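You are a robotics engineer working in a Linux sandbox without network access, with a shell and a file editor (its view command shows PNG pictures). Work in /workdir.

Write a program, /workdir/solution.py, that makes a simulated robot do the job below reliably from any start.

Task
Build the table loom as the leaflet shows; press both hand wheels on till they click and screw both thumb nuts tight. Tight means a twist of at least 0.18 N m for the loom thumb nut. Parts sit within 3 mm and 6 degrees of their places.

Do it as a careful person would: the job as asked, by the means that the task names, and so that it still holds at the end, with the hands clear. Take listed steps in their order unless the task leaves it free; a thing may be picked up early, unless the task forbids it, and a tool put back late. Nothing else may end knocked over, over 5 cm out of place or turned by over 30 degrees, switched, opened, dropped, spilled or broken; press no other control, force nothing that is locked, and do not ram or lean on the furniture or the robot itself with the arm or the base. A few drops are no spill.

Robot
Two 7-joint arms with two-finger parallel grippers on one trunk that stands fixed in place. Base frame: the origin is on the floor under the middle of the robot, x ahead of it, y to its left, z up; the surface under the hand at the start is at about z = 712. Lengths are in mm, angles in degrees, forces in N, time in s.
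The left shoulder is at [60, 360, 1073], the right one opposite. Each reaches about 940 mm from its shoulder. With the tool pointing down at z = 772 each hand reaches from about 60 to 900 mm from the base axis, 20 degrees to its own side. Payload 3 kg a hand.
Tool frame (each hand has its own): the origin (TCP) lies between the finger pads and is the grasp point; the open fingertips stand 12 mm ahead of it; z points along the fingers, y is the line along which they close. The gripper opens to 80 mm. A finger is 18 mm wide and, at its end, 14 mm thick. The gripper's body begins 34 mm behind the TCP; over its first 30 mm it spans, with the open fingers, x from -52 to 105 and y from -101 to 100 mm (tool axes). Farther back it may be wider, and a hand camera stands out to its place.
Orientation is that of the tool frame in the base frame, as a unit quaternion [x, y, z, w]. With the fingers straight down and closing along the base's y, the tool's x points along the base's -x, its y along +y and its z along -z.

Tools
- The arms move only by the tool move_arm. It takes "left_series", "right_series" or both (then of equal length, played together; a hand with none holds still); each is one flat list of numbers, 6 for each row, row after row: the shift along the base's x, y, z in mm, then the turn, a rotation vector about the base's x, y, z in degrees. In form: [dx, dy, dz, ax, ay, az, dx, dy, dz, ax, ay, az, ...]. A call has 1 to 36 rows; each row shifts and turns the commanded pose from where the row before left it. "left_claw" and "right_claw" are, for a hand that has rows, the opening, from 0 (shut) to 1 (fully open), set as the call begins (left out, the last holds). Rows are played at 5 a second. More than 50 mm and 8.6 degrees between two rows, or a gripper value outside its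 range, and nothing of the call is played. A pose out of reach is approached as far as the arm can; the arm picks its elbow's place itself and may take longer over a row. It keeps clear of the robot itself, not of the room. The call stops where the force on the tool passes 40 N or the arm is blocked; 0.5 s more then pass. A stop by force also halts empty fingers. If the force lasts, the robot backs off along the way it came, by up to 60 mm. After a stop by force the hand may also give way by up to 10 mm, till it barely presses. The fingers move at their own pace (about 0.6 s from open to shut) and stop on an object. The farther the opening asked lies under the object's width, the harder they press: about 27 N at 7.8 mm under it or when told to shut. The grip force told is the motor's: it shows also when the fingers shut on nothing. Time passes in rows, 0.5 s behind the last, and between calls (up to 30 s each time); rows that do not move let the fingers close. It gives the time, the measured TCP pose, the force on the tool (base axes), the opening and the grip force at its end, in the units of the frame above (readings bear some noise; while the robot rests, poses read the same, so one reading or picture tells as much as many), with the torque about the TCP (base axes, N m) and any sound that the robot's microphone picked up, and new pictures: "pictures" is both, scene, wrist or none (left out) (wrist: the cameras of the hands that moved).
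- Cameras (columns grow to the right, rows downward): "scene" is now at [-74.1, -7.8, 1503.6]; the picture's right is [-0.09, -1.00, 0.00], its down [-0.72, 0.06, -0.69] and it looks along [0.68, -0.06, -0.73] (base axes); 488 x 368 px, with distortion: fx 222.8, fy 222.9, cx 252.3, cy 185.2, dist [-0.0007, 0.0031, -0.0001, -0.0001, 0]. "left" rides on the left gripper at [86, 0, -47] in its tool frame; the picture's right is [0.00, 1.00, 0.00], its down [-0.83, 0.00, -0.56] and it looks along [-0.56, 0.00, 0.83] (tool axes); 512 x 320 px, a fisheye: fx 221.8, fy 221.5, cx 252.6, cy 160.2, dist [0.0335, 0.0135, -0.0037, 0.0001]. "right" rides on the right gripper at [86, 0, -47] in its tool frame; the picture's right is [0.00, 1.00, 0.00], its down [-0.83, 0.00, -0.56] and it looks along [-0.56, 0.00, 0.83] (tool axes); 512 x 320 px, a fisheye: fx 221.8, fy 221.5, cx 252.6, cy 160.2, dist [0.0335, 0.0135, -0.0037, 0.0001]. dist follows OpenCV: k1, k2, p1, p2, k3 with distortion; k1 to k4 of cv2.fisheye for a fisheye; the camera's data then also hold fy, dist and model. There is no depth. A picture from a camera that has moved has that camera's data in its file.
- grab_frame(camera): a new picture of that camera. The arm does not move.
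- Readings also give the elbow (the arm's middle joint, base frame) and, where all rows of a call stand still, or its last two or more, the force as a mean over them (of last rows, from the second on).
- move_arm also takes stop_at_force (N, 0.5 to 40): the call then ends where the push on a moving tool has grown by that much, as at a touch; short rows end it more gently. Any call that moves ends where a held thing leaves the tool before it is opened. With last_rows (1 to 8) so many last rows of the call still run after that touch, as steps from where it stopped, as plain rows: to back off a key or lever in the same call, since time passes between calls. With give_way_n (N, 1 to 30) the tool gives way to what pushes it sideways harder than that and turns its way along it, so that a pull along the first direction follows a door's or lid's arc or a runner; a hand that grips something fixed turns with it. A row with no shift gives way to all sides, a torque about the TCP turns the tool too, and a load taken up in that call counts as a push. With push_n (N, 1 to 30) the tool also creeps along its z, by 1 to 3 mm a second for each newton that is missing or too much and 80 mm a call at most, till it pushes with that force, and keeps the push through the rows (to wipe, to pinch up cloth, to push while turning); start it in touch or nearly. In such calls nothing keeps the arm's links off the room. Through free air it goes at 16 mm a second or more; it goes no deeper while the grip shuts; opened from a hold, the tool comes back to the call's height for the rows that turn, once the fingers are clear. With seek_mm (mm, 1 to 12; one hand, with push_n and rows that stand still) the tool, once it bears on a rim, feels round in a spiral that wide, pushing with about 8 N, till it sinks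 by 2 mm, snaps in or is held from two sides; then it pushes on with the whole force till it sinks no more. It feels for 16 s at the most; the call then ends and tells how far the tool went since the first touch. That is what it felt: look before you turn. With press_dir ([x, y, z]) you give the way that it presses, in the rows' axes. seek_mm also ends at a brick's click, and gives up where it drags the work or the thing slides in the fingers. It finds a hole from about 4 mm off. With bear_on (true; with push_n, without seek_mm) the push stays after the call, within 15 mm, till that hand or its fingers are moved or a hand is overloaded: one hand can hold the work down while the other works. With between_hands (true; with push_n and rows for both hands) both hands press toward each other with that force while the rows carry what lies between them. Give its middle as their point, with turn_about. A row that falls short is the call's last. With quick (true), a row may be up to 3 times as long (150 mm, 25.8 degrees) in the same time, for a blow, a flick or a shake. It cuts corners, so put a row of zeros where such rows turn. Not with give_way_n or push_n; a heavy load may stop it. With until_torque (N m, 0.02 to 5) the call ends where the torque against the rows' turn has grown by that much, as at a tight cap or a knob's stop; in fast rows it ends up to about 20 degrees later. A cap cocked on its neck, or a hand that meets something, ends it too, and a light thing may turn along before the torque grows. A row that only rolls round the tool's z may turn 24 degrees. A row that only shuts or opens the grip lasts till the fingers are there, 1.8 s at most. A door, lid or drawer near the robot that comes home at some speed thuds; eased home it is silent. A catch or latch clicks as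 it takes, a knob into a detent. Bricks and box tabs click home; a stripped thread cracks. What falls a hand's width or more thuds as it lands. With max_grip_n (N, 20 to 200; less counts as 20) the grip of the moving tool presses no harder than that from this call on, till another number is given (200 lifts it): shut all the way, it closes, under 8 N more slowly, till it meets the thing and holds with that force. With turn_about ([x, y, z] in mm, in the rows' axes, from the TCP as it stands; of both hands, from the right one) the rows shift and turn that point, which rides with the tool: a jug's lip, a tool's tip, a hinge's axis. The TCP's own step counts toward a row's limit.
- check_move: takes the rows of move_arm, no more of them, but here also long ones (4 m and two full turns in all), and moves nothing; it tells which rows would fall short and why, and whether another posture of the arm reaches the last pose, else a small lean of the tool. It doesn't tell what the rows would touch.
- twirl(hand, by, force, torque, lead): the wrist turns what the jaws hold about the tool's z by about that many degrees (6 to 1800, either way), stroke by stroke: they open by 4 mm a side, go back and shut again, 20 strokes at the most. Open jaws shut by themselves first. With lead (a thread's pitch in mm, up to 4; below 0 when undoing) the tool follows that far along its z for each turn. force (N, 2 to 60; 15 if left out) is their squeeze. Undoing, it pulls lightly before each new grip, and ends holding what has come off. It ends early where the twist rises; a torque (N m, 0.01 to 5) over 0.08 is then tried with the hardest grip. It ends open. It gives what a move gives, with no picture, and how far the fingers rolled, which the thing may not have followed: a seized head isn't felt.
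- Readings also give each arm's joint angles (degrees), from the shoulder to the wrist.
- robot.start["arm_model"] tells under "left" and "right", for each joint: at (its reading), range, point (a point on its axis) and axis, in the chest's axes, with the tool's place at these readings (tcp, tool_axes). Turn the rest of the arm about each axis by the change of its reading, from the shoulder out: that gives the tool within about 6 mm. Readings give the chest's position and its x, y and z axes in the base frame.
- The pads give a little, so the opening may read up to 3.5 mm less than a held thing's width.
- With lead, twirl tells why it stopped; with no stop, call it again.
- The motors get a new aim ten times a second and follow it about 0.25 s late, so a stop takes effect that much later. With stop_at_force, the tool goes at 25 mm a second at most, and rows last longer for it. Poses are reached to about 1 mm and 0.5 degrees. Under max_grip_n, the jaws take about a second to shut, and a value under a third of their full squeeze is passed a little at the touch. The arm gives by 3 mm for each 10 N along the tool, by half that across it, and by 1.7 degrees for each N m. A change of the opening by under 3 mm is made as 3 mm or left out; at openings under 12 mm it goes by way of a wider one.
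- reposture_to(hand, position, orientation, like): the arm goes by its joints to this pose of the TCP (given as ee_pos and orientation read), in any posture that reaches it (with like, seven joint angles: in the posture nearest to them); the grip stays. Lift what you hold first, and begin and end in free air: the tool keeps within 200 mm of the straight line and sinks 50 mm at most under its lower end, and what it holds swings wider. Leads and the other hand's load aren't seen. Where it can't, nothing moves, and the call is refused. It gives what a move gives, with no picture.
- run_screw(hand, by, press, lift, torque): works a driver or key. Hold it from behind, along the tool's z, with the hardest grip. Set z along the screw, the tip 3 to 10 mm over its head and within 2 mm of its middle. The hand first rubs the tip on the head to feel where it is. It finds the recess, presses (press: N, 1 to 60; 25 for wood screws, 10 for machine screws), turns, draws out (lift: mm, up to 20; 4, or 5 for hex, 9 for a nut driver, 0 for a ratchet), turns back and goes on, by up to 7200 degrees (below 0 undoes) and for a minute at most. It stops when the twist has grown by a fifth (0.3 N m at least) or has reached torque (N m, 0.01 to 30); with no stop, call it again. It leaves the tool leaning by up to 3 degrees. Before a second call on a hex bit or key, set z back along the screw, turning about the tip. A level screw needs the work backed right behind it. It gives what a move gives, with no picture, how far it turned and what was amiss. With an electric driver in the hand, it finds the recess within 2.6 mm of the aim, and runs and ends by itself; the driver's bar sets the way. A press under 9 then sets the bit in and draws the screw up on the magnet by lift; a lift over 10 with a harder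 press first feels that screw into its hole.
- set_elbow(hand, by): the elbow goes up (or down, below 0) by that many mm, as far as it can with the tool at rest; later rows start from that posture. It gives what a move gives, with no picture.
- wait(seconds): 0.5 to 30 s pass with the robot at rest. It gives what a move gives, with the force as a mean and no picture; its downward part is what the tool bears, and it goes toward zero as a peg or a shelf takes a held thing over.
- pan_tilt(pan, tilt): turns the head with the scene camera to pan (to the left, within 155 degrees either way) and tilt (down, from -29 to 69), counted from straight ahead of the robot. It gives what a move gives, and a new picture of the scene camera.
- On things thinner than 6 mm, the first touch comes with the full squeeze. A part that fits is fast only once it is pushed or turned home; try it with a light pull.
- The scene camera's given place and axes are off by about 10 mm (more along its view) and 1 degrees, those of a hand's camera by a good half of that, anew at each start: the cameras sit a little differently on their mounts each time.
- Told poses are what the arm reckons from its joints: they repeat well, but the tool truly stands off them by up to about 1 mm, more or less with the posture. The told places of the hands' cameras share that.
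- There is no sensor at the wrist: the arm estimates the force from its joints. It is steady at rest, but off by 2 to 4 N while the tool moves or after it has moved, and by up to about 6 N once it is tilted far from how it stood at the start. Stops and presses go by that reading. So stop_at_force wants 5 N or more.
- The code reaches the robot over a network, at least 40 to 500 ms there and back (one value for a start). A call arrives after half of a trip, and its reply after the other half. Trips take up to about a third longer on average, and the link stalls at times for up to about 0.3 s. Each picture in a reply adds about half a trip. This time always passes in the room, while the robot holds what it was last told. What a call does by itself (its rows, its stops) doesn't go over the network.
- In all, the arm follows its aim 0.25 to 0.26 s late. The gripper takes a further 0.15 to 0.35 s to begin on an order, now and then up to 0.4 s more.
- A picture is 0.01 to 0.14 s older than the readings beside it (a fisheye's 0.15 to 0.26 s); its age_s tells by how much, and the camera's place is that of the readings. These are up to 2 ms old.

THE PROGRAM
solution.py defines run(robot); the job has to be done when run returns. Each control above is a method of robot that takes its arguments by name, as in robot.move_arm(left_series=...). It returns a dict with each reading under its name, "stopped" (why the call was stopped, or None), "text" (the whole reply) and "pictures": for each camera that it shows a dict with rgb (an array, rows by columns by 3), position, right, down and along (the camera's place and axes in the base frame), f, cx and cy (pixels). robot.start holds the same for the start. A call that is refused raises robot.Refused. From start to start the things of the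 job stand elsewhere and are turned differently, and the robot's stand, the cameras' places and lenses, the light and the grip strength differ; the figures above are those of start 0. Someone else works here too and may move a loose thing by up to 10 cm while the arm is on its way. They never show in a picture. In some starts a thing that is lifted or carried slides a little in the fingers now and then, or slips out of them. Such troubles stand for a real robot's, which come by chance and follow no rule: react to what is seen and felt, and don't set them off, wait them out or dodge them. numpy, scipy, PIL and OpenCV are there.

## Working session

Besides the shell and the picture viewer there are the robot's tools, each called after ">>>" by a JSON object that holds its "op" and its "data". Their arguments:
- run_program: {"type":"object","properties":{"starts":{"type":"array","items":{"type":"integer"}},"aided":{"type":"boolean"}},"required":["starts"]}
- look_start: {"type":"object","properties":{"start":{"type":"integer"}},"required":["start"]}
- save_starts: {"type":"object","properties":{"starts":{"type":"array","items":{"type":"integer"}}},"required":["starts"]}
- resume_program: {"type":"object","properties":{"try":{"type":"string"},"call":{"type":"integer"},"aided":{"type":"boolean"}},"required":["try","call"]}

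Start 0 reads:
time: 0.0
left_ee_pos: [514.9, 208.8, 997.9]
left_orientation: [0.001, 1.0, 0.0, 0.0]
left_wrist_force: [0.0, 0.0, 0.0]
left_ft_torque: [0.0, 0.0, 0.0]
left_width: 79.9
left_gripper_force: 0.0
left_joint angles: [13.7, -6.1, 4.7, 137.4, 0.7, 48.7, 17.8]
left_elbow: [105.1, 342.1, 1396.1]
right_ee_pos: [641.3, -236.5, 1028.8]
right_orientation: [-0.001, 1.0, -0.001, 0.0]
right_wrist_force: [0.0, 0.0, 0.0]
right_ft_torque: [0.0, 0.0, 0.0]
right_width: 79.9
right_gripper_force: 0.0
right_joint angles: [7.5, 10.2, 4.8, 111.8, -1.1, 58.0, 12.7]
right_elbow: [194.8, -335.0, 1368.9]
chest position: [-0.1, -0.0, 1073.2]
chest axes: [[1.0, -0.0002, 0.0], [0.0002, 1.0, 0.0], [0.0, 0.0, 1.0]]
head pan, tilt: [-5.0, 46.7]
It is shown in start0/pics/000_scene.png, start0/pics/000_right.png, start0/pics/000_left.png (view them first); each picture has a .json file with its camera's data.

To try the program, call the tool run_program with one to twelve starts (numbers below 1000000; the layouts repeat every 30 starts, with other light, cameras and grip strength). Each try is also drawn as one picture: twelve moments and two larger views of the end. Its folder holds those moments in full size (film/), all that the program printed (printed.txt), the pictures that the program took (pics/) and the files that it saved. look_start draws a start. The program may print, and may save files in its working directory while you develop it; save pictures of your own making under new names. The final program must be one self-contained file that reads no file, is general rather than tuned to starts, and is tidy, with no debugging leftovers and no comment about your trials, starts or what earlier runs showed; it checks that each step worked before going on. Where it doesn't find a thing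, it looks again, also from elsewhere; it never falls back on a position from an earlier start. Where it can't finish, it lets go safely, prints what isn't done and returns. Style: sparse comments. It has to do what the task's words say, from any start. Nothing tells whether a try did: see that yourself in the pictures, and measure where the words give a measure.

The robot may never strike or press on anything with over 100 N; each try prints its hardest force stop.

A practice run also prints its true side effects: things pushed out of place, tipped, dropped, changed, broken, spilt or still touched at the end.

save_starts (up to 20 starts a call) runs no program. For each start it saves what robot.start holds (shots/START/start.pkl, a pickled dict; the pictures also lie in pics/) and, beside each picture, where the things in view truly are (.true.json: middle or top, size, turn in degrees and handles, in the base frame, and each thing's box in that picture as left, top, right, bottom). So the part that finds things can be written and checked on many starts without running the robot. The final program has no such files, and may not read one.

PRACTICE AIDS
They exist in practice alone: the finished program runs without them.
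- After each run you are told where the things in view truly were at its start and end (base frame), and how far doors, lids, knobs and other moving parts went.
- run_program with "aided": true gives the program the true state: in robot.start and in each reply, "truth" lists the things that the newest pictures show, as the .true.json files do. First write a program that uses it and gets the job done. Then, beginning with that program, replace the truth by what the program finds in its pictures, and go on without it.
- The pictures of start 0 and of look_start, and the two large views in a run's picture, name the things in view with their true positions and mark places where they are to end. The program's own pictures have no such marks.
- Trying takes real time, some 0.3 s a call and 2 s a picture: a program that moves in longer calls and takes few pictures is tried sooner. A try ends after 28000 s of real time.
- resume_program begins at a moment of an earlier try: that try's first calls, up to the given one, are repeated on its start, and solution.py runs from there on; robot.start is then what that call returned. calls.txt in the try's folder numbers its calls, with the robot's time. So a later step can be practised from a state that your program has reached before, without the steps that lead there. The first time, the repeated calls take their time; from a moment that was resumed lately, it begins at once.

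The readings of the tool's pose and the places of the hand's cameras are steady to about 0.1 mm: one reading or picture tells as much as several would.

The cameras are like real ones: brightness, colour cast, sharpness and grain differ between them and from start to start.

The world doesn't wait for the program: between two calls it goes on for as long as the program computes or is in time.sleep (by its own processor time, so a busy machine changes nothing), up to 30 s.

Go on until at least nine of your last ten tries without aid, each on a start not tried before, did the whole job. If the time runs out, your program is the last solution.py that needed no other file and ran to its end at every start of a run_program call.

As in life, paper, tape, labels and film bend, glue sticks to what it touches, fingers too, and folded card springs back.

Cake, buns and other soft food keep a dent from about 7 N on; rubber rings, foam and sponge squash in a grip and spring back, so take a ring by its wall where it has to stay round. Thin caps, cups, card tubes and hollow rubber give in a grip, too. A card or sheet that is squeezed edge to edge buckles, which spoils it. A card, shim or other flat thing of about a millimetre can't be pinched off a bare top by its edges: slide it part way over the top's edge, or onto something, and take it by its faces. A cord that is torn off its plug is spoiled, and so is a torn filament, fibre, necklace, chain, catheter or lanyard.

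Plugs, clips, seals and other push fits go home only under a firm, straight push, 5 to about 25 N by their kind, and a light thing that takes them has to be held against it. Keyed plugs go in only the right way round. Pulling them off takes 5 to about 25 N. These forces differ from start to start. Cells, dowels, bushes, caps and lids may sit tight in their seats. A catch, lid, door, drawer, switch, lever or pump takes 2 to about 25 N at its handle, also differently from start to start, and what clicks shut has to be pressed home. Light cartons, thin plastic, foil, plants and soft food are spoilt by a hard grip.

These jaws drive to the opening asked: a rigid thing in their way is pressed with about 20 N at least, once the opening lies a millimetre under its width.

```bash
cd /workdir; ls -laR . | head -50; cat start0/pics/*.json; nproc; free -g; python3 -c "import cv2, scipy, numpy; print(cv2.__version__, scipy.__version__, numpy.__version__)"; pip list 2>/dev/null
```

```text
.:
total 16
drwxr-xr-x  4 agent agent 4096 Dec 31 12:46 .
drwxr-xr-x 22 root  root  4096 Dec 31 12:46 ..
drwxr-xr-x  2 agent agent 4096 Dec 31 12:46 pics
drwxr-xr-x  3 agent agent 4096 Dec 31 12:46 start0

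./pics:
total 8
drwxr-xr-x 2 agent agent 4096 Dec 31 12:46 .
drwxr-xr-x 4 agent agent 4096 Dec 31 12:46 ..

./start0:
total 12
drwxr-xr-x 3 agent agent 4096 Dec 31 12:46 .
drwxr-xr-x 4 agent agent 4096 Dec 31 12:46 ..
drwxr-xr-x 2 agent agent 4096 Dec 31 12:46 pics

./start0/pics:
total 772
drwxr-xr-x 2 agent agent   4096 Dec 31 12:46 .
drwxr-xr-x 3 agent agent   4096 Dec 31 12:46 ..
-rw-r--r-- 1 agent agent    270 Jan  1  1970 000_left.json
-rw-r--r-- 1 agent agent 254982 Jan  1  1970 000_left.png
-rw-r--r-- 1 agent agent    272 Jan  1  1970 000_right.json
-rw-r--r-- 1 agent agent 243171 Jan  1  1970 000_right.png
-rw-r--r-- 1 agent agent    276 Jan  1  1970 000_scene.json
-rw-r--r-- 1 agent agent 262976 Jan  1  1970 000_scene.png
{"position": [429.4, 208.2, 1045.7], "right": [0.0014, 1.0, 0.0001], "down": [0.8263, -0.0012, 0.5633], "along": [0.5633, -0.0008, -0.8263], "f": 221.8, "cx": 252.6, "cy": 160.2, "fy": 221.5, "dist": [0.0335, 0.0135, -0.0037, 0.0001], "model": "fisheye", "age_s": 0.205}{"position": [555.3, -236.9, 1077.1], "right": [-0.0006, 1.0, -0.0016], "down": [0.8267, 0.0014, 0.5626], "along": [0.5626, -0.0009, -0.8267], "f": 221.8, "cx": 252.6, "cy": 160.2, "fy": 221.5, "dist": [0.0335, 0.0135, -0.0037, 0.0001], "model": "fisheye", "age_s": 0.195}{"position": [-74.1, -7.8, 1503.6], "right": [-0.0868, -0.9962, 0.0], "down": [-0.7249, 0.0631, -0.6859], "along": [0.6834, -0.0595, -0.7277], "f": 222.8, "cx": 252.3, "cy": 185.2, "fy": 222.9, "dist": [-0.0007, 0.0031, -0.0001, -0.0001, 0], "model": "radial", "age_s": 0.041}2
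               total        used        free      shared  buff/cache   available
Mem:               3           0           3           0           0           3
Swap:              0           0           0
4.12.0 1.16.1 2.3.5
```

View /workdir/start0/pics/000_scene.png

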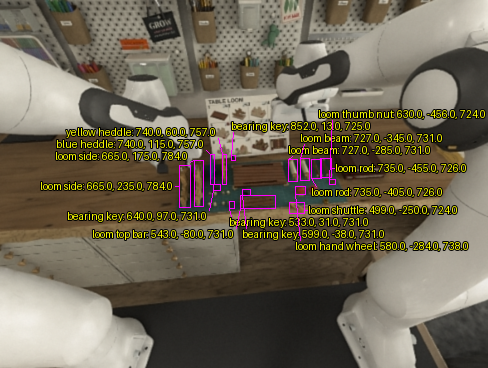

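View /workdir/start0/pics/000_right.png

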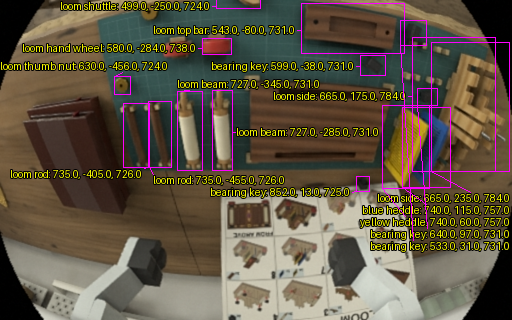

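View /workdir/start0/pics/000_left.png

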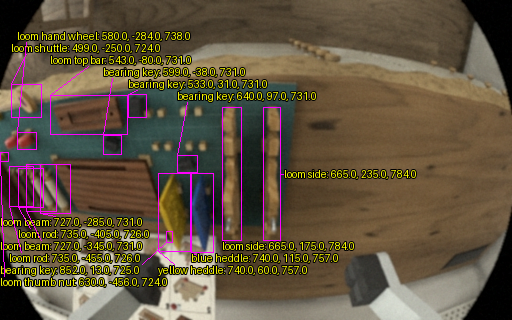

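>>> {"op": "save_starts", "data": {"starts": [0,1,2,3,4,5,6,7,8,9]}}

```text
shots/0: start.pkl, pics/000_scene.true.json, pics/000_right.true.json, pics/000_left.true.json
shots/1: start.pkl, pics/000_scene.true.json, pics/000_right.true.json, pics/000_left.true.json
shots/2: start.pkl, pics/000_scene.true.json, pics/000_right.true.json, pics/000_left.true.json
shots/3: start.pkl, pics/000_scene.true.json, pics/000_right.true.json, pics/000_left.true.json
shots/4: start.pkl, pics/000_scene.true.json, pics/000_right.true.json, pics/000_left.true.json
shots/5: start.pkl, pics/000_scene.true.json, pics/000_right.true.json, pics/000_left.true.json
shots/6: start.pkl, pics/000_scene.true.json, pics/000_right.true.json, pics/000_left.true.json
shots/7: start.pkl, pics/000_scene.true.json, pics/000_right.true.json, pics/000_left.true.json
shots/8: start.pkl, pics/000_scene.true.json, pics/000_right.true.json, pics/000_left.true.json
shots/9: start.pkl, pics/000_scene.true.json, pics/000_right.true.json, pics/000_left.true.json
```

```bash
cd /workdir; mkdir -p tmp; cat > up.py <<'E'
import sys
from PIL import Image
# usage: up.py out scale in1 [in2 ...] [box=l,t,r,b] [cols=n]
out=sys.argv[1]; s=float(sys.argv[2]); fs=[a for a in sys.argv[3:] if '=' not in a]
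kw=dict(a.split('=') for a in sys.argv[3:] if '=' in a)
ims=[Image.open(f).convert('RGB') for f in fs]
if 'box' in kw: ims=[i.crop(tuple(map(int,kw['box'].split(',')))) for i in ims]
if 'rot' in kw: ims=[i.rotate(int(kw['rot']),expand=True) for i in ims]
ims=[i.resize((int(i.width*s),int(i.height*s)),Image.LANCZOS) for i in ims]
c=int(kw.get('cols',1)); r=(len(ims)+c-1)//c
w=max(i.width for i in ims);h=max(i.height for i in ims)
o=Image.new('RGB',(w*c,h*r))
for k,i in enumerate(ims): o.paste(i,((k%c)*w,(k//c)*h))
o.save(out)
E
python3 up.py tmp/a.png 3 shots/0/pics/000_right.png rot=180; python3 up.py tmp/b.png 2.2 shots/{0,1,2,3,4,5,6,7,8}/pics/000_scene.png box=130,70,390,240 cols=3
```

```text
(no output)
```

View /workdir/tmp/a.png

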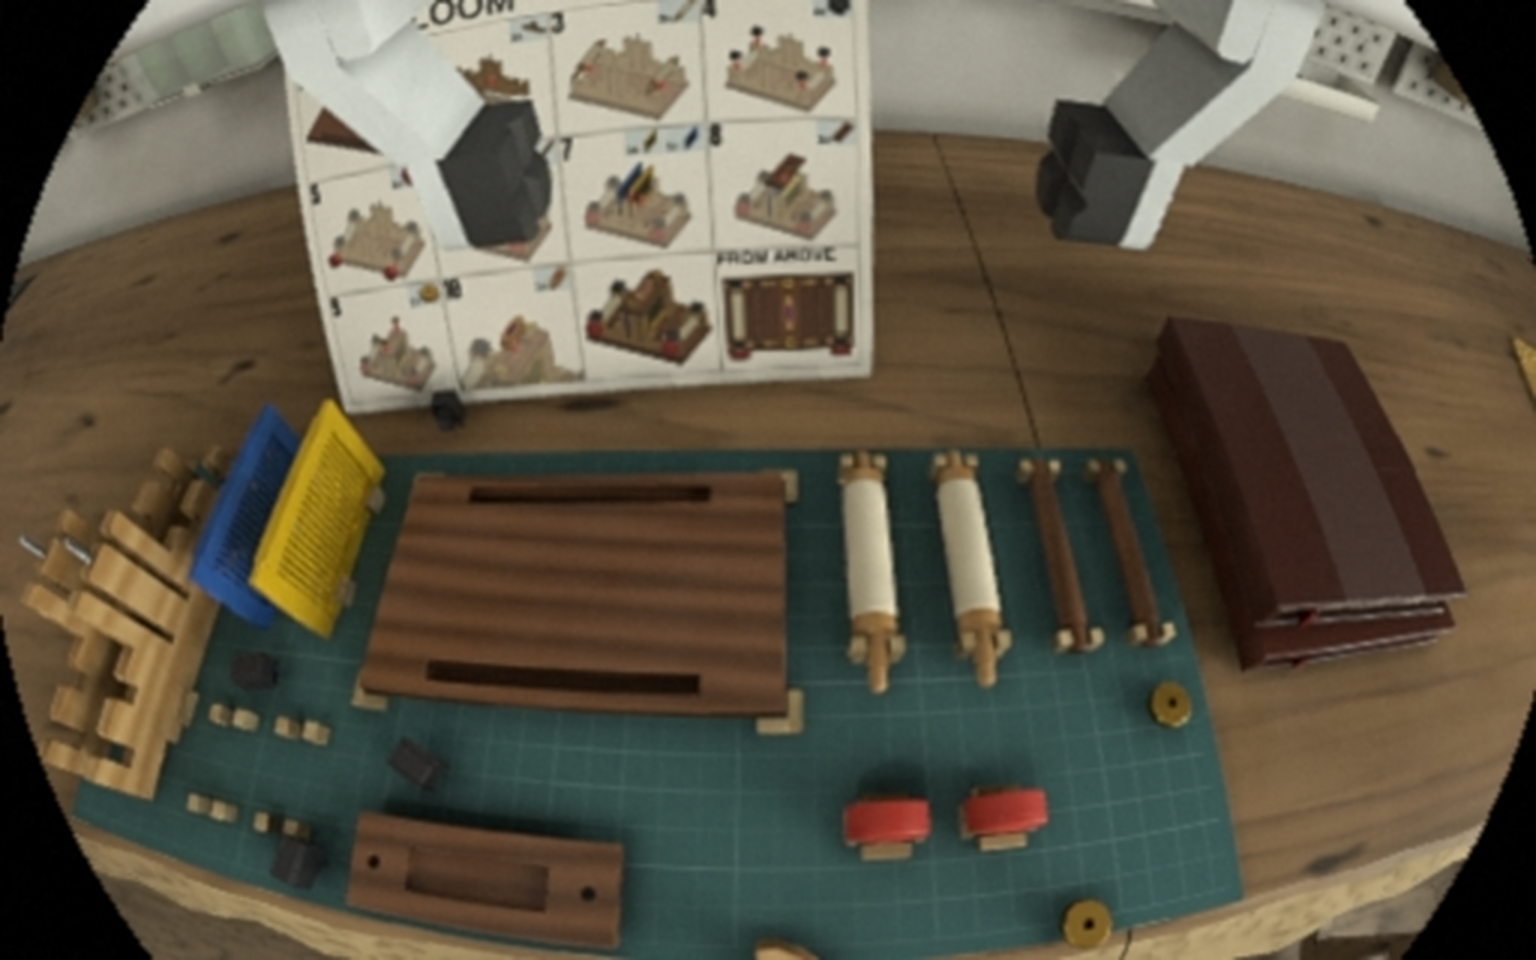

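View /workdir/tmp/b.png

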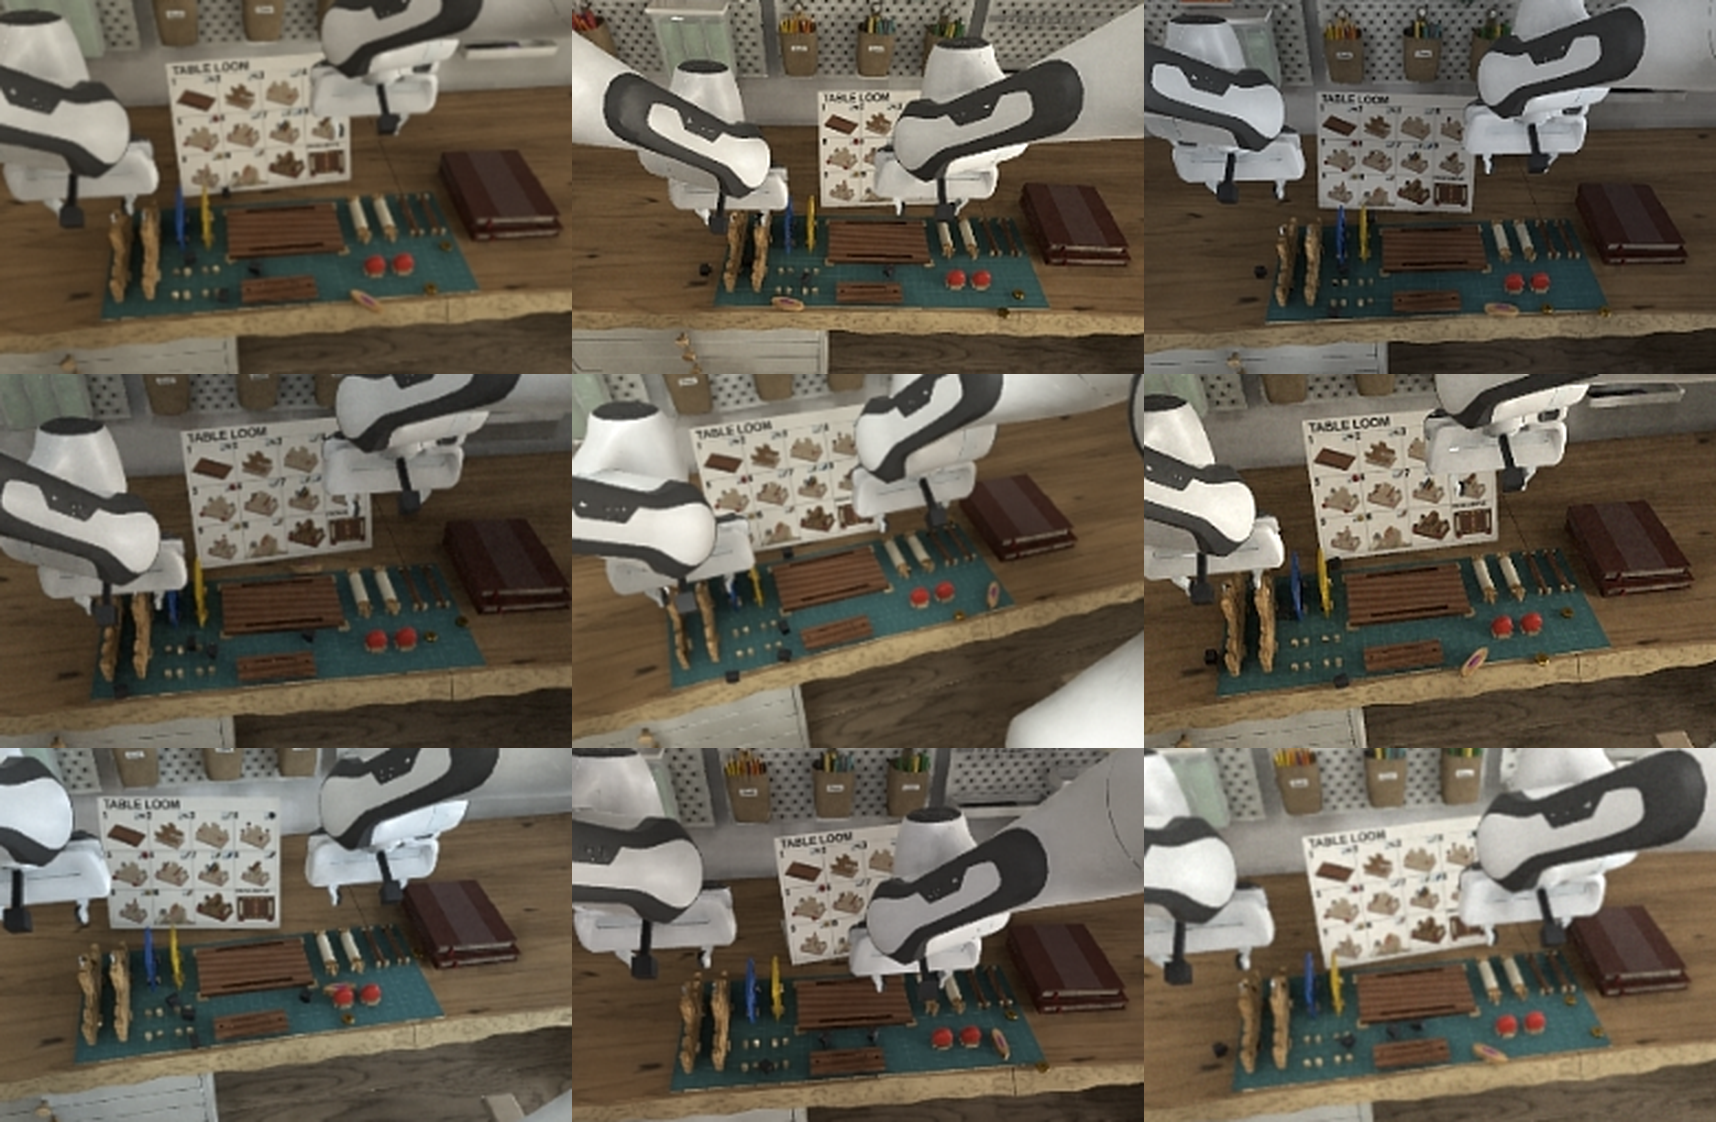

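>>> {"op": "save_starts", "data": {"starts": [10,11,12,13,14,15,16,17,18,19]}}

```text
shots/10: start.pkl, pics/000_scene.true.json, pics/000_right.true.json, pics/000_left.true.json
shots/11: start.pkl, pics/000_scene.true.json, pics/000_right.true.json, pics/000_left.true.json
shots/12: start.pkl, pics/000_scene.true.json, pics/000_right.true.json, pics/000_left.true.json
shots/13: start.pkl, pics/000_scene.true.json, pics/000_right.true.json, pics/000_left.true.json
shots/14: start.pkl, pics/000_scene.true.json, pics/000_right.true.json, pics/000_left.true.json
shots/15: start.pkl, pics/000_scene.true.json, pics/000_right.true.json, pics/000_left.true.json
shots/16: start.pkl, pics/000_scene.true.json, pics/000_right.true.json, pics/000_left.true.json
shots/17: start.pkl, pics/000_scene.true.json, pics/000_right.true.json, pics/000_left.true.json
shots/18: start.pkl, pics/000_scene.true.json, pics/000_right.true.json, pics/000_left.true.json
shots/19: start.pkl, pics/000_scene.true.json, pics/000_right.true.json, pics/000_left.true.json
```

```bash
cd /workdir; cat > tab.py <<'E'
import json,glob,sys,pickle
for s in range(30):
    seen={}
    fs=glob.glob(f'shots/{s}/pics/*.true.json')
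    if not fs: continue
    for f in fs:
        for t in json.load(open(f))['things']:
            seen[(t['name'],tuple(t['centre']))]=t
    print('---',s)
    for k in sorted(seen):
        t=seen[k]
        if s<2 or any(w in k[0] for w in('key','nut','shuttle','top bar')) or not any(w in k[0] for w in('loom','heddle')): print('  ',k[0],[int(x) for x in t['centre']],t['yaw'],t['tilt'],t['foot_top_z'],{a:b for a,b in t.items() if a not in('name','centre','size','yaw','tilt','foot_top_z','box')} or '')
E
python3 tab.py
```

```text
--- 0
   bearing key [533, 31, 731] -11.0 0 [718.0, 744.0] 
   bearing key [599, -38, 731] 64.0 0 [718.0, 744.0] 
   bearing key [640, 97, 731] 103.0 0 [718.0, 744.0] 
   bearing key [852, 13, 725] 146.0 90 [712.0, 738.0] 
   blue heddle [740, 115, 757] -90.0 0 [718.0, 797.0] 
   loom beam [727, -345, 731] -90.0 90 [717.0, 744.0] 
   loom beam [727, -285, 731] -90.0 90 [717.0, 744.0] 
   loom hand wheel [580, -284, 738] -90.0 90 [717.0, 759.0] 
   loom rod [735, -455, 726] -90.0 90 [717.0, 735.0] 
   loom rod [735, -405, 726] -90.0 90 [717.0, 735.0] 
   loom shuttle [499, -250, 724] -40.0 13 [708.0, 740.0] 
   loom side [665, 175, 784] 0.0 0 [718.0, 851.0] 
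   loom side [665, 235, 784] 0.0 0 [718.0, 851.0] 
   loom thumb nut [630, -456, 724] 71.0 0 [718.0, 731.0] 
   loom top bar [543, -80, 731] 0.0 0 [726.0, 736.0] 
   yellow heddle [740, 60, 757] -90.0 0 [718.0, 797.0] 
--- 1
   bearing key [578, 67, 731] 150.0 0 [718.0, 744.0] 
   bearing key [604, -132, 731] -47.0 0 [718.0, 744.0] 
   bearing key [614, 306, 721] 4.0 90 [712.0, 730.0] 
   bearing key [632, 206, 731] 1.0 0 [718.0, 744.0] 
   blue heddle [740, 115, 757] -90.0 0 [718.0, 797.0] 
   loom beam [727, -345, 731] -90.0 90 [717.0, 744.0] 
   loom beam [727, -285, 731] -90.0 90 [717.0, 744.0] 
   loom hand wheel [580, -284, 738] -90.0 90 [717.0, 759.0] 
   loom rod [735, -455, 726] -90.0 90 [717.0, 735.0] 
   loom rod [735, -405, 726] -90.0 90 [717.0, 735.0] 
   loom shuttle [511, 103, 726] -11.0 0 [718.0, 735.0] 
   loom side [665, 175, 784] 0.0 0 [718.0, 851.0] 
   loom side [665, 235, 784] 0.0 0 [718.0, 851.0] 
   loom thumb nut [544, -424, 724] 41.0 0 [718.0, 731.0] 
   loom top bar [543, -80, 731] 0.0 0 [726.0, 736.0] 
   yellow heddle [740, 60, 757] -90.0 0 [718.0, 797.0] 
--- 2
   bearing key [516, 120, 731] -105.0 0 [718.0, 744.0] 
   bearing key [645, 108, 731] -70.0 0 [718.0, 744.0] 
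   bearing key [652, 299, 725] 153.0 90 [712.0, 738.0] 
   bearing key [833, 42, 725] 0.0 0 [712.0, 738.0] 
   loom shuttle [513, -243, 726] -13.0 0 [718.0, 735.0] 
   loom thumb nut [512, -343, 724] 123.0 0 [718.0, 731.0] 
   loom top bar [543, -80, 731] 0.0 0 [726.0, 736.0] 
--- 3
   bearing key [511, 208, 731] -76.0 0 [718.0, 745.0] 
   bearing key [589, 40, 731] 167.0 0 [718.0, 744.0] 
   bearing key [611, -155, 731] -127.0 0 [718.0, 744.0] 
   bearing key [615, 80, 731] 178.0 0 [718.0, 744.0] 
   loom shuttle [827, -182, 724] 178.0 22 [712.0, 737.0] 
   loom thumb nut [621, -477, 724] 38.0 0 [718.0, 731.0] 
   loom top bar [543, -80, 731] 0.0 0 [726.0, 736.0] 
--- 4
   bearing key [496, 48, 725] 82.0 0 [712.0, 738.0] 
   bearing key [513, -62, 731] -116.0 0 [718.0, 744.0] 
   bearing key [585, -76, 731] 11.0 0 [718.0, 744.0] 
   bearing key [828, -134, 725] -92.0 0 [712.0, 738.0] 
   loom shuttle [546, -548, 726] 56.0 0 [718.0, 735.0] 
   loom thumb nut [834, -571, 718] 144.0 0 [712.0, 725.0] 
   loom top bar [543, -180, 731] 0.0 0 [726.0, 736.0] 
--- 5
   bearing key [501, 41, 725] -78.0 0 [712.0, 738.0] 
   bearing key [596, 284, 725] 0.0 0 [712.0, 738.0] 
   bearing key [689, 146, 731] -178.0 0 [718.0, 744.0] 
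   bearing key [835, 35, 725] 106.0 0 [712.0, 738.0] 
   loom shuttle [508, -210, 726] 40.0 14 [710.0, 742.0] 
   loom thumb nut [605, -430, 724] -90.0 0 [718.0, 731.0] 
   loom top bar [543, -80, 731] 0.0 0 [726.0, 736.0] 
--- 6
   bearing key [514, 35, 731] -171.0 0 [718.0, 744.0] 
   bearing key [585, 42, 731] -102.0 0 [718.0, 744.0] 
   bearing key [595, -207, 731] 51.0 0 [718.0, 744.0] 
   bearing key [630, 73, 731] 119.0 0 [718.0, 744.0] 
   loom shuttle [613, -286, 726] 179.0 0 [718.0, 735.0] 
   loom thumb nut [699, -498, 719] 1.0 8 [711.0, 728.0] 
   loom top bar [543, -80, 731] 0.0 0 [726.0, 736.0] 
--- 7
   bearing key [539, 81, 731] 37.0 0 [718.0, 744.0] 
   bearing key [603, -41, 731] -47.0 0 [718.0, 744.0] 
   bearing key [605, -140, 731] -24.0 0 [718.0, 744.0] 
   bearing key [852, -131, 721] -84.0 90 [712.0, 730.0] 
   loom shuttle [562, -404, 726] -89.0 0 [718.0, 735.0] 
   loom thumb nut [499, -473, 719] -21.0 7 [711.0, 728.0] 
   loom top bar [543, -80, 731] 0.0 0 [726.0, 736.0] 
--- 8
   bearing key [587, 42, 731] 132.0 0 [718.0, 744.0] 
   bearing key [600, -51, 731] -144.0 0 [718.0, 744.0] 
   bearing key [611, 300, 725] 168.0 90 [712.0, 738.0] 
   bearing key [612, -102, 731] 70.0 0 [718.0, 744.0] 
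   loom shuttle [519, -234, 726] 142.0 0 [718.0, 735.0] 
   loom thumb nut [639, -446, 724] 15.0 0 [718.0, 731.0] 
   loom top bar [543, -80, 731] 0.0 0 [726.0, 736.0] 
--- 9
   bearing key [511, 20, 731] 162.0 0 [718.0, 745.0] 
   bearing key [513, 88, 731] 118.0 0 [718.0, 745.0] 
   bearing key [655, 304, 721] -170.0 90 [712.0, 730.0] 
   bearing key [851, -17, 721] 116.0 90 [712.0, 730.0] 
   loom shuttle [548, -213, 726] -121.0 0 [718.0, 735.0] 
   loom thumb nut [626, -448, 724] 89.0 0 [718.0, 731.0] 
   loom top bar [543, -80, 731] 0.0 0 [726.0, 736.0] 
--- 10
   bearing key [520, 146, 731] 6.0 0 [718.0, 744.0] 
   bearing key [566, 62, 731] 93.0 0 [718.0, 744.0] 
   bearing key [597, -151, 731] -71.0 0 [718.0, 744.0] 
   bearing key [610, -33, 731] -52.0 0 [718.0, 744.0] 
   loom shuttle [514, -203, 726] 97.0 0 [718.0, 735.0] 
   loom thumb nut [614, -394, 724] 19.0 0 [718.0, 731.0] 
   loom top bar [543, -80, 731] 0.0 0 [726.0, 736.0] 
--- 11
   bearing key [576, 114, 727] 109.0 90 [718.0, 736.0] 
   bearing key [603, 20, 731] 105.0 0 [718.0, 744.0] 
   bearing key [637, 133, 731] -139.0 0 [718.0, 744.0] 
   bearing key [834, -22, 725] 1.0 0 [712.0, 738.0] 
   loom shuttle [534, -224, 726] -174.0 0 [718.0, 735.0] 
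   loom thumb nut [515, -326, 724] 148.0 0 [718.0, 731.0] 
   loom top bar [543, -80, 731] 0.0 0 [726.0, 736.0] 
--- 12
   bearing key [515, 141, 731] -144.0 0 [718.0, 744.0] 
   bearing key [599, 27, 731] 119.0 0 [718.0, 744.0] 
   bearing key [604, -16, 731] -106.0 0 [718.0, 744.0] 
   bearing key [607, 281, 725] 8.0 0 [712.0, 738.0] 
   loom shuttle [519, -347, 726] -16.0 0 [718.0, 735.0] 
   loom thumb nut [580, -228, 724] 131.0 0 [718.0, 731.0] 
   loom top bar [543, -80, 731] 0.0 0 [726.0, 736.0] 
--- 13
   bearing key [501, 28, 725] 38.0 0 [712.0, 739.0] 
   bearing key [568, 46, 731] -176.0 0 [718.0, 744.0] 
   bearing key [579, -11, 731] 38.0 0 [718.0, 744.0] 
   bearing key [609, -96, 731] 15.0 0 [718.0, 744.0] 
   loom shuttle [527, -321, 726] -164.0 0 [718.0, 735.0] 
   loom thumb nut [619, -493, 724] 88.0 0 [718.0, 731.0] 
   loom top bar [543, -180, 731] 0.0 0 [726.0, 736.0] 
--- 14
   bearing key [495, 129, 725] -84.0 0 [712.0, 738.0] 
   bearing key [498, 57, 725] -28.0 0 [712.0, 738.0] 
   bearing key [569, 57, 731] -156.0 0 [718.0, 744.0] 
   bearing key [593, 285, 725] 88.0 0 [712.0, 738.0] 
   loom shuttle [599, -167, 726] -170.0 0 [718.0, 735.0] 
   loom thumb nut [516, -321, 724] -91.0 0 [718.0, 731.0] 
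   loom top bar [543, -80, 731] 0.0 0 [726.0, 736.0] 
--- 15
   bearing key [502, 121, 725] -78.0 0 [712.0, 738.0] 
   bearing key [563, 90, 731] -105.0 0 [718.0, 744.0] 
   bearing key [603, -45, 731] -60.0 0 [718.0, 744.0] 
   bearing key [612, 287, 725] -90.0 43 [706.0, 744.0] 
   loom shuttle [511, -228, 726] -112.0 0 [718.0, 735.0] 
   loom thumb nut [573, -473, 724] -101.0 0 [718.0, 731.0] 
   loom top bar [543, -80, 731] 0.0 0 [726.0, 736.0] 
--- 16
   bearing key [500, 42, 725] -143.0 0 [712.0, 738.0] 
   bearing key [568, 102, 731] -117.0 0 [718.0, 744.0] 
   bearing key [645, 281, 725] 130.0 0 [712.0, 738.0] 
   bearing key [853, -77, 721] 98.0 90 [712.0, 730.0] 
   loom shuttle [521, -375, 726] -162.0 0 [718.0, 735.0] 
   loom thumb nut [603, -489, 724] -96.0 0 [718.0, 731.0] 
   loom top bar [543, -80, 731] 0.0 0 [726.0, 736.0] 
--- 17
   bearing key [501, 175, 725] 29.0 0 [712.0, 738.0] 
   bearing key [514, 133, 731] -101.0 0 [718.0, 744.0] 
   bearing key [593, 30, 731] -10.0 0 [718.0, 744.0] 
   bearing key [704, 284, 725] -134.0 0 [712.0, 738.0] 
   loom shuttle [511, -313, 726] 93.0 0 [718.0, 735.0] 
   loom thumb nut [582, -225, 724] -32.0 0 [718.0, 731.0] 
   loom top bar [543, -80, 731] 0.0 0 [726.0, 736.0] 
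--- 18
   bearing key [512, 56, 731] 127.0 0 [718.0, 745.0] 
   bearing key [550, 55, 732] -90.0 0 [718.0, 745.0] 
   bearing key [578, 120, 731] -90.0 0 [718.0, 744.0] 
   bearing key [635, 51, 731] 149.0 0 [718.0, 744.0] 
   loom shuttle [539, -210, 726] 130.0 0 [718.0, 735.0] 
   loom thumb nut [612, -495, 722] -75.0 40 [707.0, 737.0] 
   loom top bar [543, -80, 731] 0.0 0 [726.0, 736.0] 
--- 19
   bearing key [503, 85, 725] -103.0 0 [712.0, 739.0] 
   bearing key [583, 128, 731] -135.0 0 [718.0, 744.0] 
   bearing key [596, 283, 725] 147.0 0 [712.0, 738.0] 
   bearing key [849, -9, 725] -2.0 90 [712.0, 738.0] 
   loom shuttle [514, -208, 726] -20.0 0 [718.0, 735.0] 
   loom thumb nut [533, -383, 724] 41.0 0 [718.0, 731.0] 
   loom top bar [543, -80, 731] 0.0 0 [726.0, 736.0] 
```

>>> {"op": "save_starts", "data": {"starts": [20,21,22,23,24,25,26,27,28,29]}}

```text
shots/20: start.pkl, pics/000_scene.true.json, pics/000_right.true.json, pics/000_left.true.json
shots/21: start.pkl, pics/000_scene.true.json, pics/000_right.true.json, pics/000_left.true.json
shots/22: start.pkl, pics/000_scene.true.json, pics/000_right.true.json, pics/000_left.true.json
shots/23: start.pkl, pics/000_scene.true.json, pics/000_right.true.json, pics/000_left.true.json
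shots/24: start.pkl, pics/000_scene.true.json, pics/000_right.true.json, pics/000_left.true.json
shots/25: start.pkl, pics/000_scene.true.json, pics/000_right.true.json, pics/000_left.true.json
shots/26: start.pkl, pics/000_scene.true.json, pics/000_right.true.json, pics/000_left.true.json
shots/27: start.pkl, pics/000_scene.true.json, pics/000_right.true.json, pics/000_left.true.json
shots/28: start.pkl, pics/000_scene.true.json, pics/000_right.true.json, pics/000_left.true.json
shots/29: start.pkl, pics/000_scene.true.json, pics/000_right.true.json, pics/000_left.true.json
```

```bash
cd /workdir; python3 tab.py | sed -n '/--- 20/,$p'; python3 - <<'E'
import pickle,json
for s in range(30):
    d=pickle.load(open(f'shots/{s}/start.pkl','rb'))
    t=json.load(open(f'shots/{s}/pics/000_scene.true.json'))['things']
    print(s,d['left_ee_pos'],d['right_ee_pos'],d['left_orientation'],d['head pan, tilt'],d['chest position'],[x['centre'] for x in t if 'side' in x['name']][:1],[ (p['f'],p['cx'],p['cy'],p['rgb'].shape[:2]) for p in d['pictures'].values()][:2])
E
mkdir -p dev; cat > dev/lib0.py <<'E'
import numpy as np, cv2, pickle
from scipy.spatial.transform import Rotation as Rot
DOWN=np.array([[-1.,0,0],[0,1,0],[0,0,-1]])
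def rot(ax,deg):
    v=np.zeros(3); v['xyz'.index(ax)]=np.radians(deg); return Rot.from_rotvec(v).as_matrix()
CAMP=np.array([86.,0,-47]); CAMR=np.array([[0,1,0],[-0.8265,0,-0.563],[-0.563,0,0.8265]]).T
class Bot:
    def __init__(s,robot):
        s.r=robot; s.last=robot.start; s.n=0; s.shots=[]
    def pos(s,h): return np.array(s.last[h+'_ee_pos'])
    def R(s,h): return Rot.from_quat(s.last[h+'_orientation']).as_matrix()
    def go(s,h,p,R=None,claw=None,step=45,ang=8,**kw):
        d=np.array(p,float)-s.pos(h)
        a=np.zeros(3) if R is None else np.degrees(Rot.from_matrix(R@s.R(h).T).as_rotvec())
        n=max(1,int(np.ceil(max(np.linalg.norm(d)/step,np.linalg.norm(a)/ang))))
        rows=[list(map(float,np.r_[d,a]/n))]*n
        while rows:
            k={h+'_series':sum(rows[:36],[])}; rows=rows[36:]
            if claw is not None: k[h+'_claw']=claw
            s.last=s.r.move_arm(**k,**kw)
            if s.last['stopped']: print('STOP',s.last['stopped']); break
        return s.last
    def shot(s,h,tag=''):
        r=s.r.grab_frame(camera=h); p=r['pictures'][h]
        s.shots.append(dict(p,tag=tag,cam=h,truth=r.get('truth'),state={k:v for k,v in s.last.items() if k not in('pictures','truth','arm_model')}))
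        return p
    def view(s,h,target,dist,R,tag=''):
        c=np.array(target,float)-dist*(R@CAMR[:,2]); p=c-R@CAMP
        s.go(h,p,R); print(tag,p.round(),s.pos(h),s.last[h+'_joint angles']); return s.shot(h,tag)
    def dump(s): pickle.dump(s.shots,open('shots.pkl','wb'))
E
cat > dev/e1.py <<'E'
def run(robot):
    b=Bot(robot)
    b.go('left',[500,330,1000])
    print(b.last['text'])
    R=rot('y',-25)@DOWN
    b.view('right',[920,-90,830],330,R,'leaf')
    r=robot.grab_frame(camera='right'); print(r['text'], r.keys())
    for z in (900,830,770):
        for y in (30,-50,-130,-210):
            b.view('right',[890+(z-770)*0.45,y,z+45],190,R,'leaf')
    b.dump()
E
cat dev/lib0.py dev/e1.py > solution.py
```

```text
--- 20
   bearing key [571, 18, 731] 1.0 0 [718.0, 744.0] 
   bearing key [585, 101, 731] -15.0 90 [718.0, 744.0] 
   bearing key [594, -127, 731] 71.0 0 [718.0, 744.0] 
   bearing key [656, 291, 725] -106.0 90 [712.0, 738.0] 
   loom shuttle [571, -193, 726] 101.0 0 [718.0, 735.0] 
   loom thumb nut [526, -299, 724] -47.0 0 [718.0, 731.0] 
   loom top bar [543, -80, 731] 0.0 0 [726.0, 736.0] 
--- 21
   bearing key [523, -58, 731] -141.0 0 [718.0, 744.0] 
   bearing key [527, 27, 731] -173.0 0 [718.0, 744.0] 
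   bearing key [575, -3, 731] -159.0 0 [718.0, 744.0] 
   bearing key [580, 38, 731] 89.0 0 [718.0, 744.0] 
   loom shuttle [575, -310, 726] -90.0 0 [718.0, 735.0] 
   loom thumb nut [540, -404, 724] 177.0 0 [718.0, 731.0] 
   loom top bar [543, -180, 731] 0.0 0 [726.0, 736.0] 
--- 22
   bearing key [511, 139, 731] -61.0 0 [718.0, 745.0] 
   bearing key [514, 191, 731] 138.0 0 [718.0, 744.0] 
   bearing key [606, -14, 731] -21.0 0 [718.0, 744.0] 
   bearing key [630, 95, 731] -146.0 0 [718.0, 744.0] 
   loom shuttle [575, -210, 726] -90.0 0 [718.0, 735.0] 
   loom thumb nut [523, -458, 724] 155.0 0 [718.0, 731.0] 
   loom top bar [543, -80, 731] 0.0 0 [726.0, 736.0] 
--- 23
   bearing key [496, -20, 725] -28.0 0 [712.0, 738.0] 
   bearing key [593, 54, 731] -90.0 0 [718.0, 744.0] 
   bearing key [604, 218, 731] 146.0 0 [718.0, 744.0] 
   bearing key [615, -207, 731] 86.0 0 [718.0, 744.0] 
   loom shuttle [575, -260, 726] -90.0 0 [718.0, 735.0] 
   loom thumb nut [522, -385, 724] 28.0 0 [718.0, 731.0] 
   loom top bar [543, -130, 731] 0.0 0 [726.0, 736.0] 
--- 24
   bearing key [511, 131, 731] -84.0 0 [718.0, 745.0] 
   bearing key [566, 136, 731] 149.0 0 [718.0, 744.0] 
   bearing key [598, -59, 731] 132.0 0 [718.0, 744.0] 
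   bearing key [631, 61, 731] -116.0 0 [718.0, 744.0] 
   loom shuttle [575, -210, 726] -90.0 0 [718.0, 735.0] 
   loom thumb nut [531, -463, 724] 154.0 0 [718.0, 731.0] 
   loom top bar [543, -80, 731] 0.0 0 [726.0, 736.0] 
--- 25
   bearing key [593, 121, 731] -46.0 0 [718.0, 744.0] 
   bearing key [604, -132, 731] -62.0 0 [718.0, 744.0] 
   bearing key [610, -49, 731] 137.0 0 [718.0, 744.0] 
   bearing key [637, 304, 725] 30.0 90 [712.0, 738.0] 
   loom shuttle [502, 90, 724] -177.0 21 [712.0, 736.0] 
   loom thumb nut [500, -392, 719] 33.0 7 [711.0, 728.0] 
   loom top bar [543, -80, 731] 0.0 0 [726.0, 736.0] 
--- 26
   bearing key [512, 118, 731] -163.0 0 [718.0, 744.0] 
   bearing key [561, 36, 731] 142.0 2 [718.0, 745.0] 
   bearing key [601, -68, 731] -116.0 0 [718.0, 744.0] 
   bearing key [602, -9, 731] 149.0 0 [718.0, 744.0] 
   loom shuttle [575, -210, 726] -90.0 0 [718.0, 735.0] 
   loom thumb nut [613, -488, 724] 101.0 0 [718.0, 731.0] 
   loom top bar [543, -80, 731] 0.0 0 [726.0, 736.0] 
--- 27
   bearing key [499, 157, 725] -58.0 0 [712.0, 738.0] 
   bearing key [587, 137, 731] 89.0 0 [718.0, 744.0] 
   bearing key [622, -269, 731] 139.0 0 [718.0, 744.0] 
   bearing key [630, 73, 731] -2.0 0 [718.0, 744.0] 
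   loom shuttle [608, -178, 726] 167.0 0 [718.0, 735.0] 
   loom thumb nut [588, -480, 724] -29.0 0 [718.0, 731.0] 
   loom top bar [543, -80, 731] 0.0 0 [726.0, 736.0] 
--- 28
   bearing key [495, 202, 725] 8.0 0 [712.0, 738.0] 
   bearing key [525, 68, 731] -49.0 0 [718.0, 744.0] 
   bearing key [569, 114, 731] -169.0 0 [718.0, 744.0] 
   bearing key [598, -76, 731] 43.0 0 [718.0, 744.0] 
   loom shuttle [519, -238, 726] -62.0 0 [718.0, 735.0] 
   loom thumb nut [605, -182, 724] -13.0 0 [718.0, 731.0] 
   loom top bar [543, -80, 731] 0.0 0 [726.0, 736.0] 
--- 29
   bearing key [537, 96, 731] -145.0 2 [718.0, 745.0] 
   bearing key [580, 58, 731] -84.0 0 [718.0, 744.0] 
   bearing key [604, 8, 731] 139.0 0 [718.0, 744.0] 
   bearing key [606, -44, 731] 155.0 0 [718.0, 744.0] 
   loom shuttle [535, -207, 726] -100.0 0 [718.0, 735.0] 
   loom thumb nut [515, -446, 724] -70.0 0 [718.0, 731.0] 
   loom top bar [543, -80, 731] 0.0 0 [726.0, 736.0] 
0 [514.9, 208.8, 997.9] [641.3, -236.5, 1028.8] [0.001, 1.0, 0.0, 0.0] [-5.0, 46.7] [-0.1, -0.0, 1073.2] [[665.0, 235.0, 784.0]] [(222.8, 252.3, 185.2, (368, 488)), (221.8, 252.6, 160.2, (320, 512))]
1 [531.8, 184.7, 960.7] [519.0, -165.9, 1003.5] [0.0, 1.0, 0.0, 0.0] [-1.6, 46.8] [-0.1, 0.1, 1072.9] [[665.0, 235.0, 784.0]] [(196.3, 252.3, 185.2, (368, 488)), (221.8, 252.6, 160.2, (320, 512))]
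2 [562.9, 239.4, 1025.0] [580.7, -233.5, 1055.0] [-0.001, 1.0, 0.0, 0.0] [-3.5, 45.5] [-0.0, 0.1, 1072.9] [[665.0, 235.0, 784.0]] [(206.3, 252.3, 185.2, (368, 488)), (221.8, 252.6, 160.2, (320, 512))]
3 [508.7, 158.8, 956.7] [587.5, -252.5, 1048.3] [0.0, 1.0, 0.0, 0.0] [-5.2, 46.3] [-0.0, -0.1, 1072.9] [[665.0, 235.0, 784.0]] [(237.5, 252.3, 185.2, (368, 488)), (221.8, 252.6, 160.2, (320, 512))]
4 [481.6, 56.8, 988.0] [533.5, -317.9, 999.4] [0.0, 1.0, 0.0, 0.0] [-17.3, 49.0] [0.0, 0.0, 1073.1] [[665.0, 135.0, 784.0]] [(214.3, 252.3, 185.2, (368, 488)), (221.8, 252.6, 160.2, (320, 512))]
5 [544.2, 196.0, 956.7] [593.8, -228.2, 1056.6] [0.0, 1.0, 0.0, 0.0] [-8.6, 48.7] [-0.1, -0.1, 1073.0] [[665.0, 235.0, 784.0]] [(236.8, 252.3, 185.2, (368, 488)), (221.8, 252.6, 160.2, (320, 512))]
6 [527.5, 213.9, 1053.8] [553.5, -276.2, 1019.3] [0.0, 1.0, 0.0, 0.0] [-9.1, 47.4] [0.1, -0.0, 1073.1] [[665.0, 235.0, 784.0]] [(218.7, 252.3, 185.2, (368, 488)), (221.8, 252.6, 160.2, (320, 512))]
7 [493.7, 185.3, 1056.5] [511.7, -178.6, 968.3] [0.0, 1.0, 0.0, 0.001] [-6.3, 45.0] [-0.0, 0.1, 1073.1] [[665.0, 235.0, 784.0]] [(222.0, 252.3, 185.2, (368, 488)), (221.8, 252.6, 160.2, (320, 512))]
8 [495.1, 213.7, 1044.5] [498.0, -247.5, 1043.5] [0.001, 1.0, 0.0, -0.001] [-6.7, 45.5] [-0.2, -0.1, 1073.1] [[665.0, 235.0, 784.0]] [(223.3, 252.3, 185.2, (368, 488)), (221.8, 252.6, 160.2, (320, 512))]
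9 [605.9, 304.5, 981.4] [469.3, -241.9, 1010.7] [0.001, 1.0, 0.0, 0.001] [-2.9, 46.0] [-0.3, -0.0, 1073.2] [[665.0, 235.0, 784.0]] [(236.9, 252.3, 185.2, (368, 488)), (221.8, 252.6, 160.2, (320, 512))]
10 [505.4, 227.9, 978.6] [544.5, -241.2, 1021.3] [0.0, 1.0, 0.0, 0.0] [-5.8, 46.5] [-0.1, -0.1, 1073.1] [[665.0, 235.0, 784.0]] [(244.2, 252.3, 185.2, (368, 488)), (221.8, 252.6, 160.2, (320, 512))]
11 [569.8, 185.6, 987.4] [484.8, -248.2, 1040.9] [0.0, 1.0, 0.0, 0.0] [-7.0, 45.8] [-0.0, 0.0, 1073.0] [[665.0, 235.0, 784.0]] [(195.7, 252.3, 185.2, (368, 488)), (221.8, 252.6, 160.2, (320, 512))]
12 [489.7, 181.0, 980.2] [512.6, -223.0, 1019.6] [0.001, 1.0, 0.0, 0.001] [-8.3, 48.1] [0.1, -0.2, 1073.1] [[665.0, 235.0, 784.0]] [(250.4, 252.3, 185.2, (368, 488)), (221.8, 252.6, 160.2, (320, 512))]
13 [650.7, 170.9, 961.1] [429.8, -329.7, 959.9] [0.001, 1.0, 0.0, 0.0] [-15.5, 49.2] [0.1, -0.0, 1072.9] [[665.0, 135.0, 784.0]] [(229.4, 252.3, 185.2, (368, 488)), (221.8, 252.6, 160.2, (320, 512))]
14 [535.6, 226.9, 971.7] [584.8, -252.5, 1061.1] [0.001, 1.0, 0.0, -0.001] [-6.8, 45.4] [-0.0, -0.2, 1072.9] [[665.0, 235.0, 784.0]] [(235.6, 252.3, 185.2, (368, 488)), (221.8, 252.6, 160.2, (320, 512))]
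15 [564.0, 296.0, 1020.0] [598.4, -238.8, 979.4] [0.0, 1.0, 0.0, 0.0] [-8.7, 48.4] [-0.1, 0.1, 1073.0] [[665.0, 235.0, 784.0]] [(240.7, 252.3, 185.2, (368, 488)), (221.8, 252.6, 160.2, (320, 512))]
16 [559.7, 278.7, 1040.1] [632.6, -262.0, 1013.5] [0.0, 1.0, 0.0, 0.0] [-8.4, 47.5] [0.1, -0.0, 1073.1] [[665.0, 235.0, 784.0]] [(247.4, 252.3, 185.2, (368, 488)), (221.8, 252.6, 160.2, (320, 512))]
17 [613.2, 282.6, 1017.3] [489.8, -211.3, 966.1] [0.001, 1.0, 0.001, 0.0] [-2.3, 46.8] [-0.1, -0.0, 1072.9] [[665.0, 235.0, 784.0]] [(216.4, 252.3, 185.2, (368, 488)), (221.8, 252.6, 160.2, (320, 512))]
18 [549.0, 161.7, 997.5] [622.3, -240.0, 1012.8] [0.0, 1.0, 0.001, -0.001] [-7.1, 46.7] [-0.0, -0.1, 1072.9] [[665.0, 235.0, 784.0]] [(226.4, 252.3, 185.2, (368, 488)), (221.8, 252.6, 160.2, (320, 512))]
19 [545.3, 158.3, 1003.6] [512.6, -234.9, 1059.1] [0.0, 1.0, 0.0, 0.0] [-5.5, 46.0] [0.1, 0.0, 1073.0] [[665.0, 235.0, 784.0]] [(187.6, 252.3, 185.2, (368, 488)), (221.8, 252.6, 160.2, (320, 512))]
20 [509.5, 225.8, 1027.5] [454.6, -292.5, 1021.6] [0.0, 1.0, 0.0, 0.0] [0.4, 40.1] [0.1, 0.1, 1072.9] [[665.0, 235.0, 784.0]] [(212.4, 252.3, 185.2, (368, 488)), (221.8, 252.6, 160.2, (320, 512))]
21 [581.7, 121.4, 993.3] [311.6, -696.1, 961.3] [-0.001, 1.0, 0.0, 0.0] [-14.2, 47.2] [-0.1, -0.2, 1072.9] [[665.0, 135.0, 784.0]] [(198.8, 252.3, 185.2, (368, 488)), (221.8, 252.6, 160.2, (320, 512))]
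22 [561.1, 196.0, 1008.8] [515.0, -251.0, 1058.4] [0.0, 1.0, 0.0, 0.0] [-9.2, 48.1] [-0.1, -0.0, 1073.0] [[665.0, 235.0, 784.0]] [(256.3, 252.3, 185.2, (368, 488)), (221.8, 252.6, 160.2, (320, 512))]
23 [669.4, 200.6, 992.6] [534.8, -235.8, 993.7] [-0.001, 1.0, 0.001, 0.0] [-7.1, 47.1] [-0.1, -0.0, 1072.8] [[665.0, 185.0, 784.0]] [(212.3, 252.3, 185.2, (368, 488)), (221.8, 252.6, 160.2, (320, 512))]
24 [656.7, 204.1, 992.6] [494.5, -265.6, 1059.5] [0.0, 1.0, 0.0, 0.0] [-11.7, 50.0] [0.1, -0.0, 1072.9] [[665.0, 235.0, 784.0]] [(203.9, 252.3, 185.2, (368, 488)), (221.8, 252.6, 160.2, (320, 512))]
25 [618.3, 305.7, 1024.5] [538.0, -202.1, 968.4] [0.0, 1.0, 0.0, 0.0] [-4.0, 46.3] [0.1, 0.1, 1073.0] [[665.0, 235.0, 784.0]] [(237.6, 252.3, 185.2, (368, 488)), (221.8, 252.6, 160.2, (320, 512))]
26 [667.5, 190.6, 966.5] [533.3, -233.5, 993.6] [0.0, 1.0, 0.0, 0.0] [-5.6, 45.6] [0.0, -0.0, 1072.8] [[665.0, 235.0, 784.0]] [(194.4, 252.3, 185.2, (368, 488)), (221.8, 252.6, 160.2, (320, 512))]
27 [580.9, 298.8, 1020.6] [642.2, -230.7, 1041.3] [0.0, 1.0, 0.0, 0.0] [-6.0, 46.1] [-0.0, -0.2, 1073.1] [[665.0, 235.0, 784.0]] [(199.9, 252.3, 185.2, (368, 488)), (221.8, 252.6, 160.2, (320, 512))]
28 [517.8, 279.8, 1046.3] [565.0, -202.6, 999.1] [0.0, 1.0, 0.0, 0.0] [-11.4, 49.1] [-0.0, 0.0, 1073.0] [[665.0, 235.0, 784.0]] [(206.2, 252.3, 185.2, (368, 488)), (221.8, 252.6, 160.2, (320, 512))]
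29 [604.7, 236.3, 1059.9] [563.8, -278.9, 993.7] [0.0, 1.0, 0.0, 0.0] [-3.0, 47.1] [0.0, -0.1, 1073.0] [[665.0, 235.0, 784.0]] [(251.9, 252.3, 185.2, (368, 488)), (221.8, 252.6, 160.2, (320, 512))]
```

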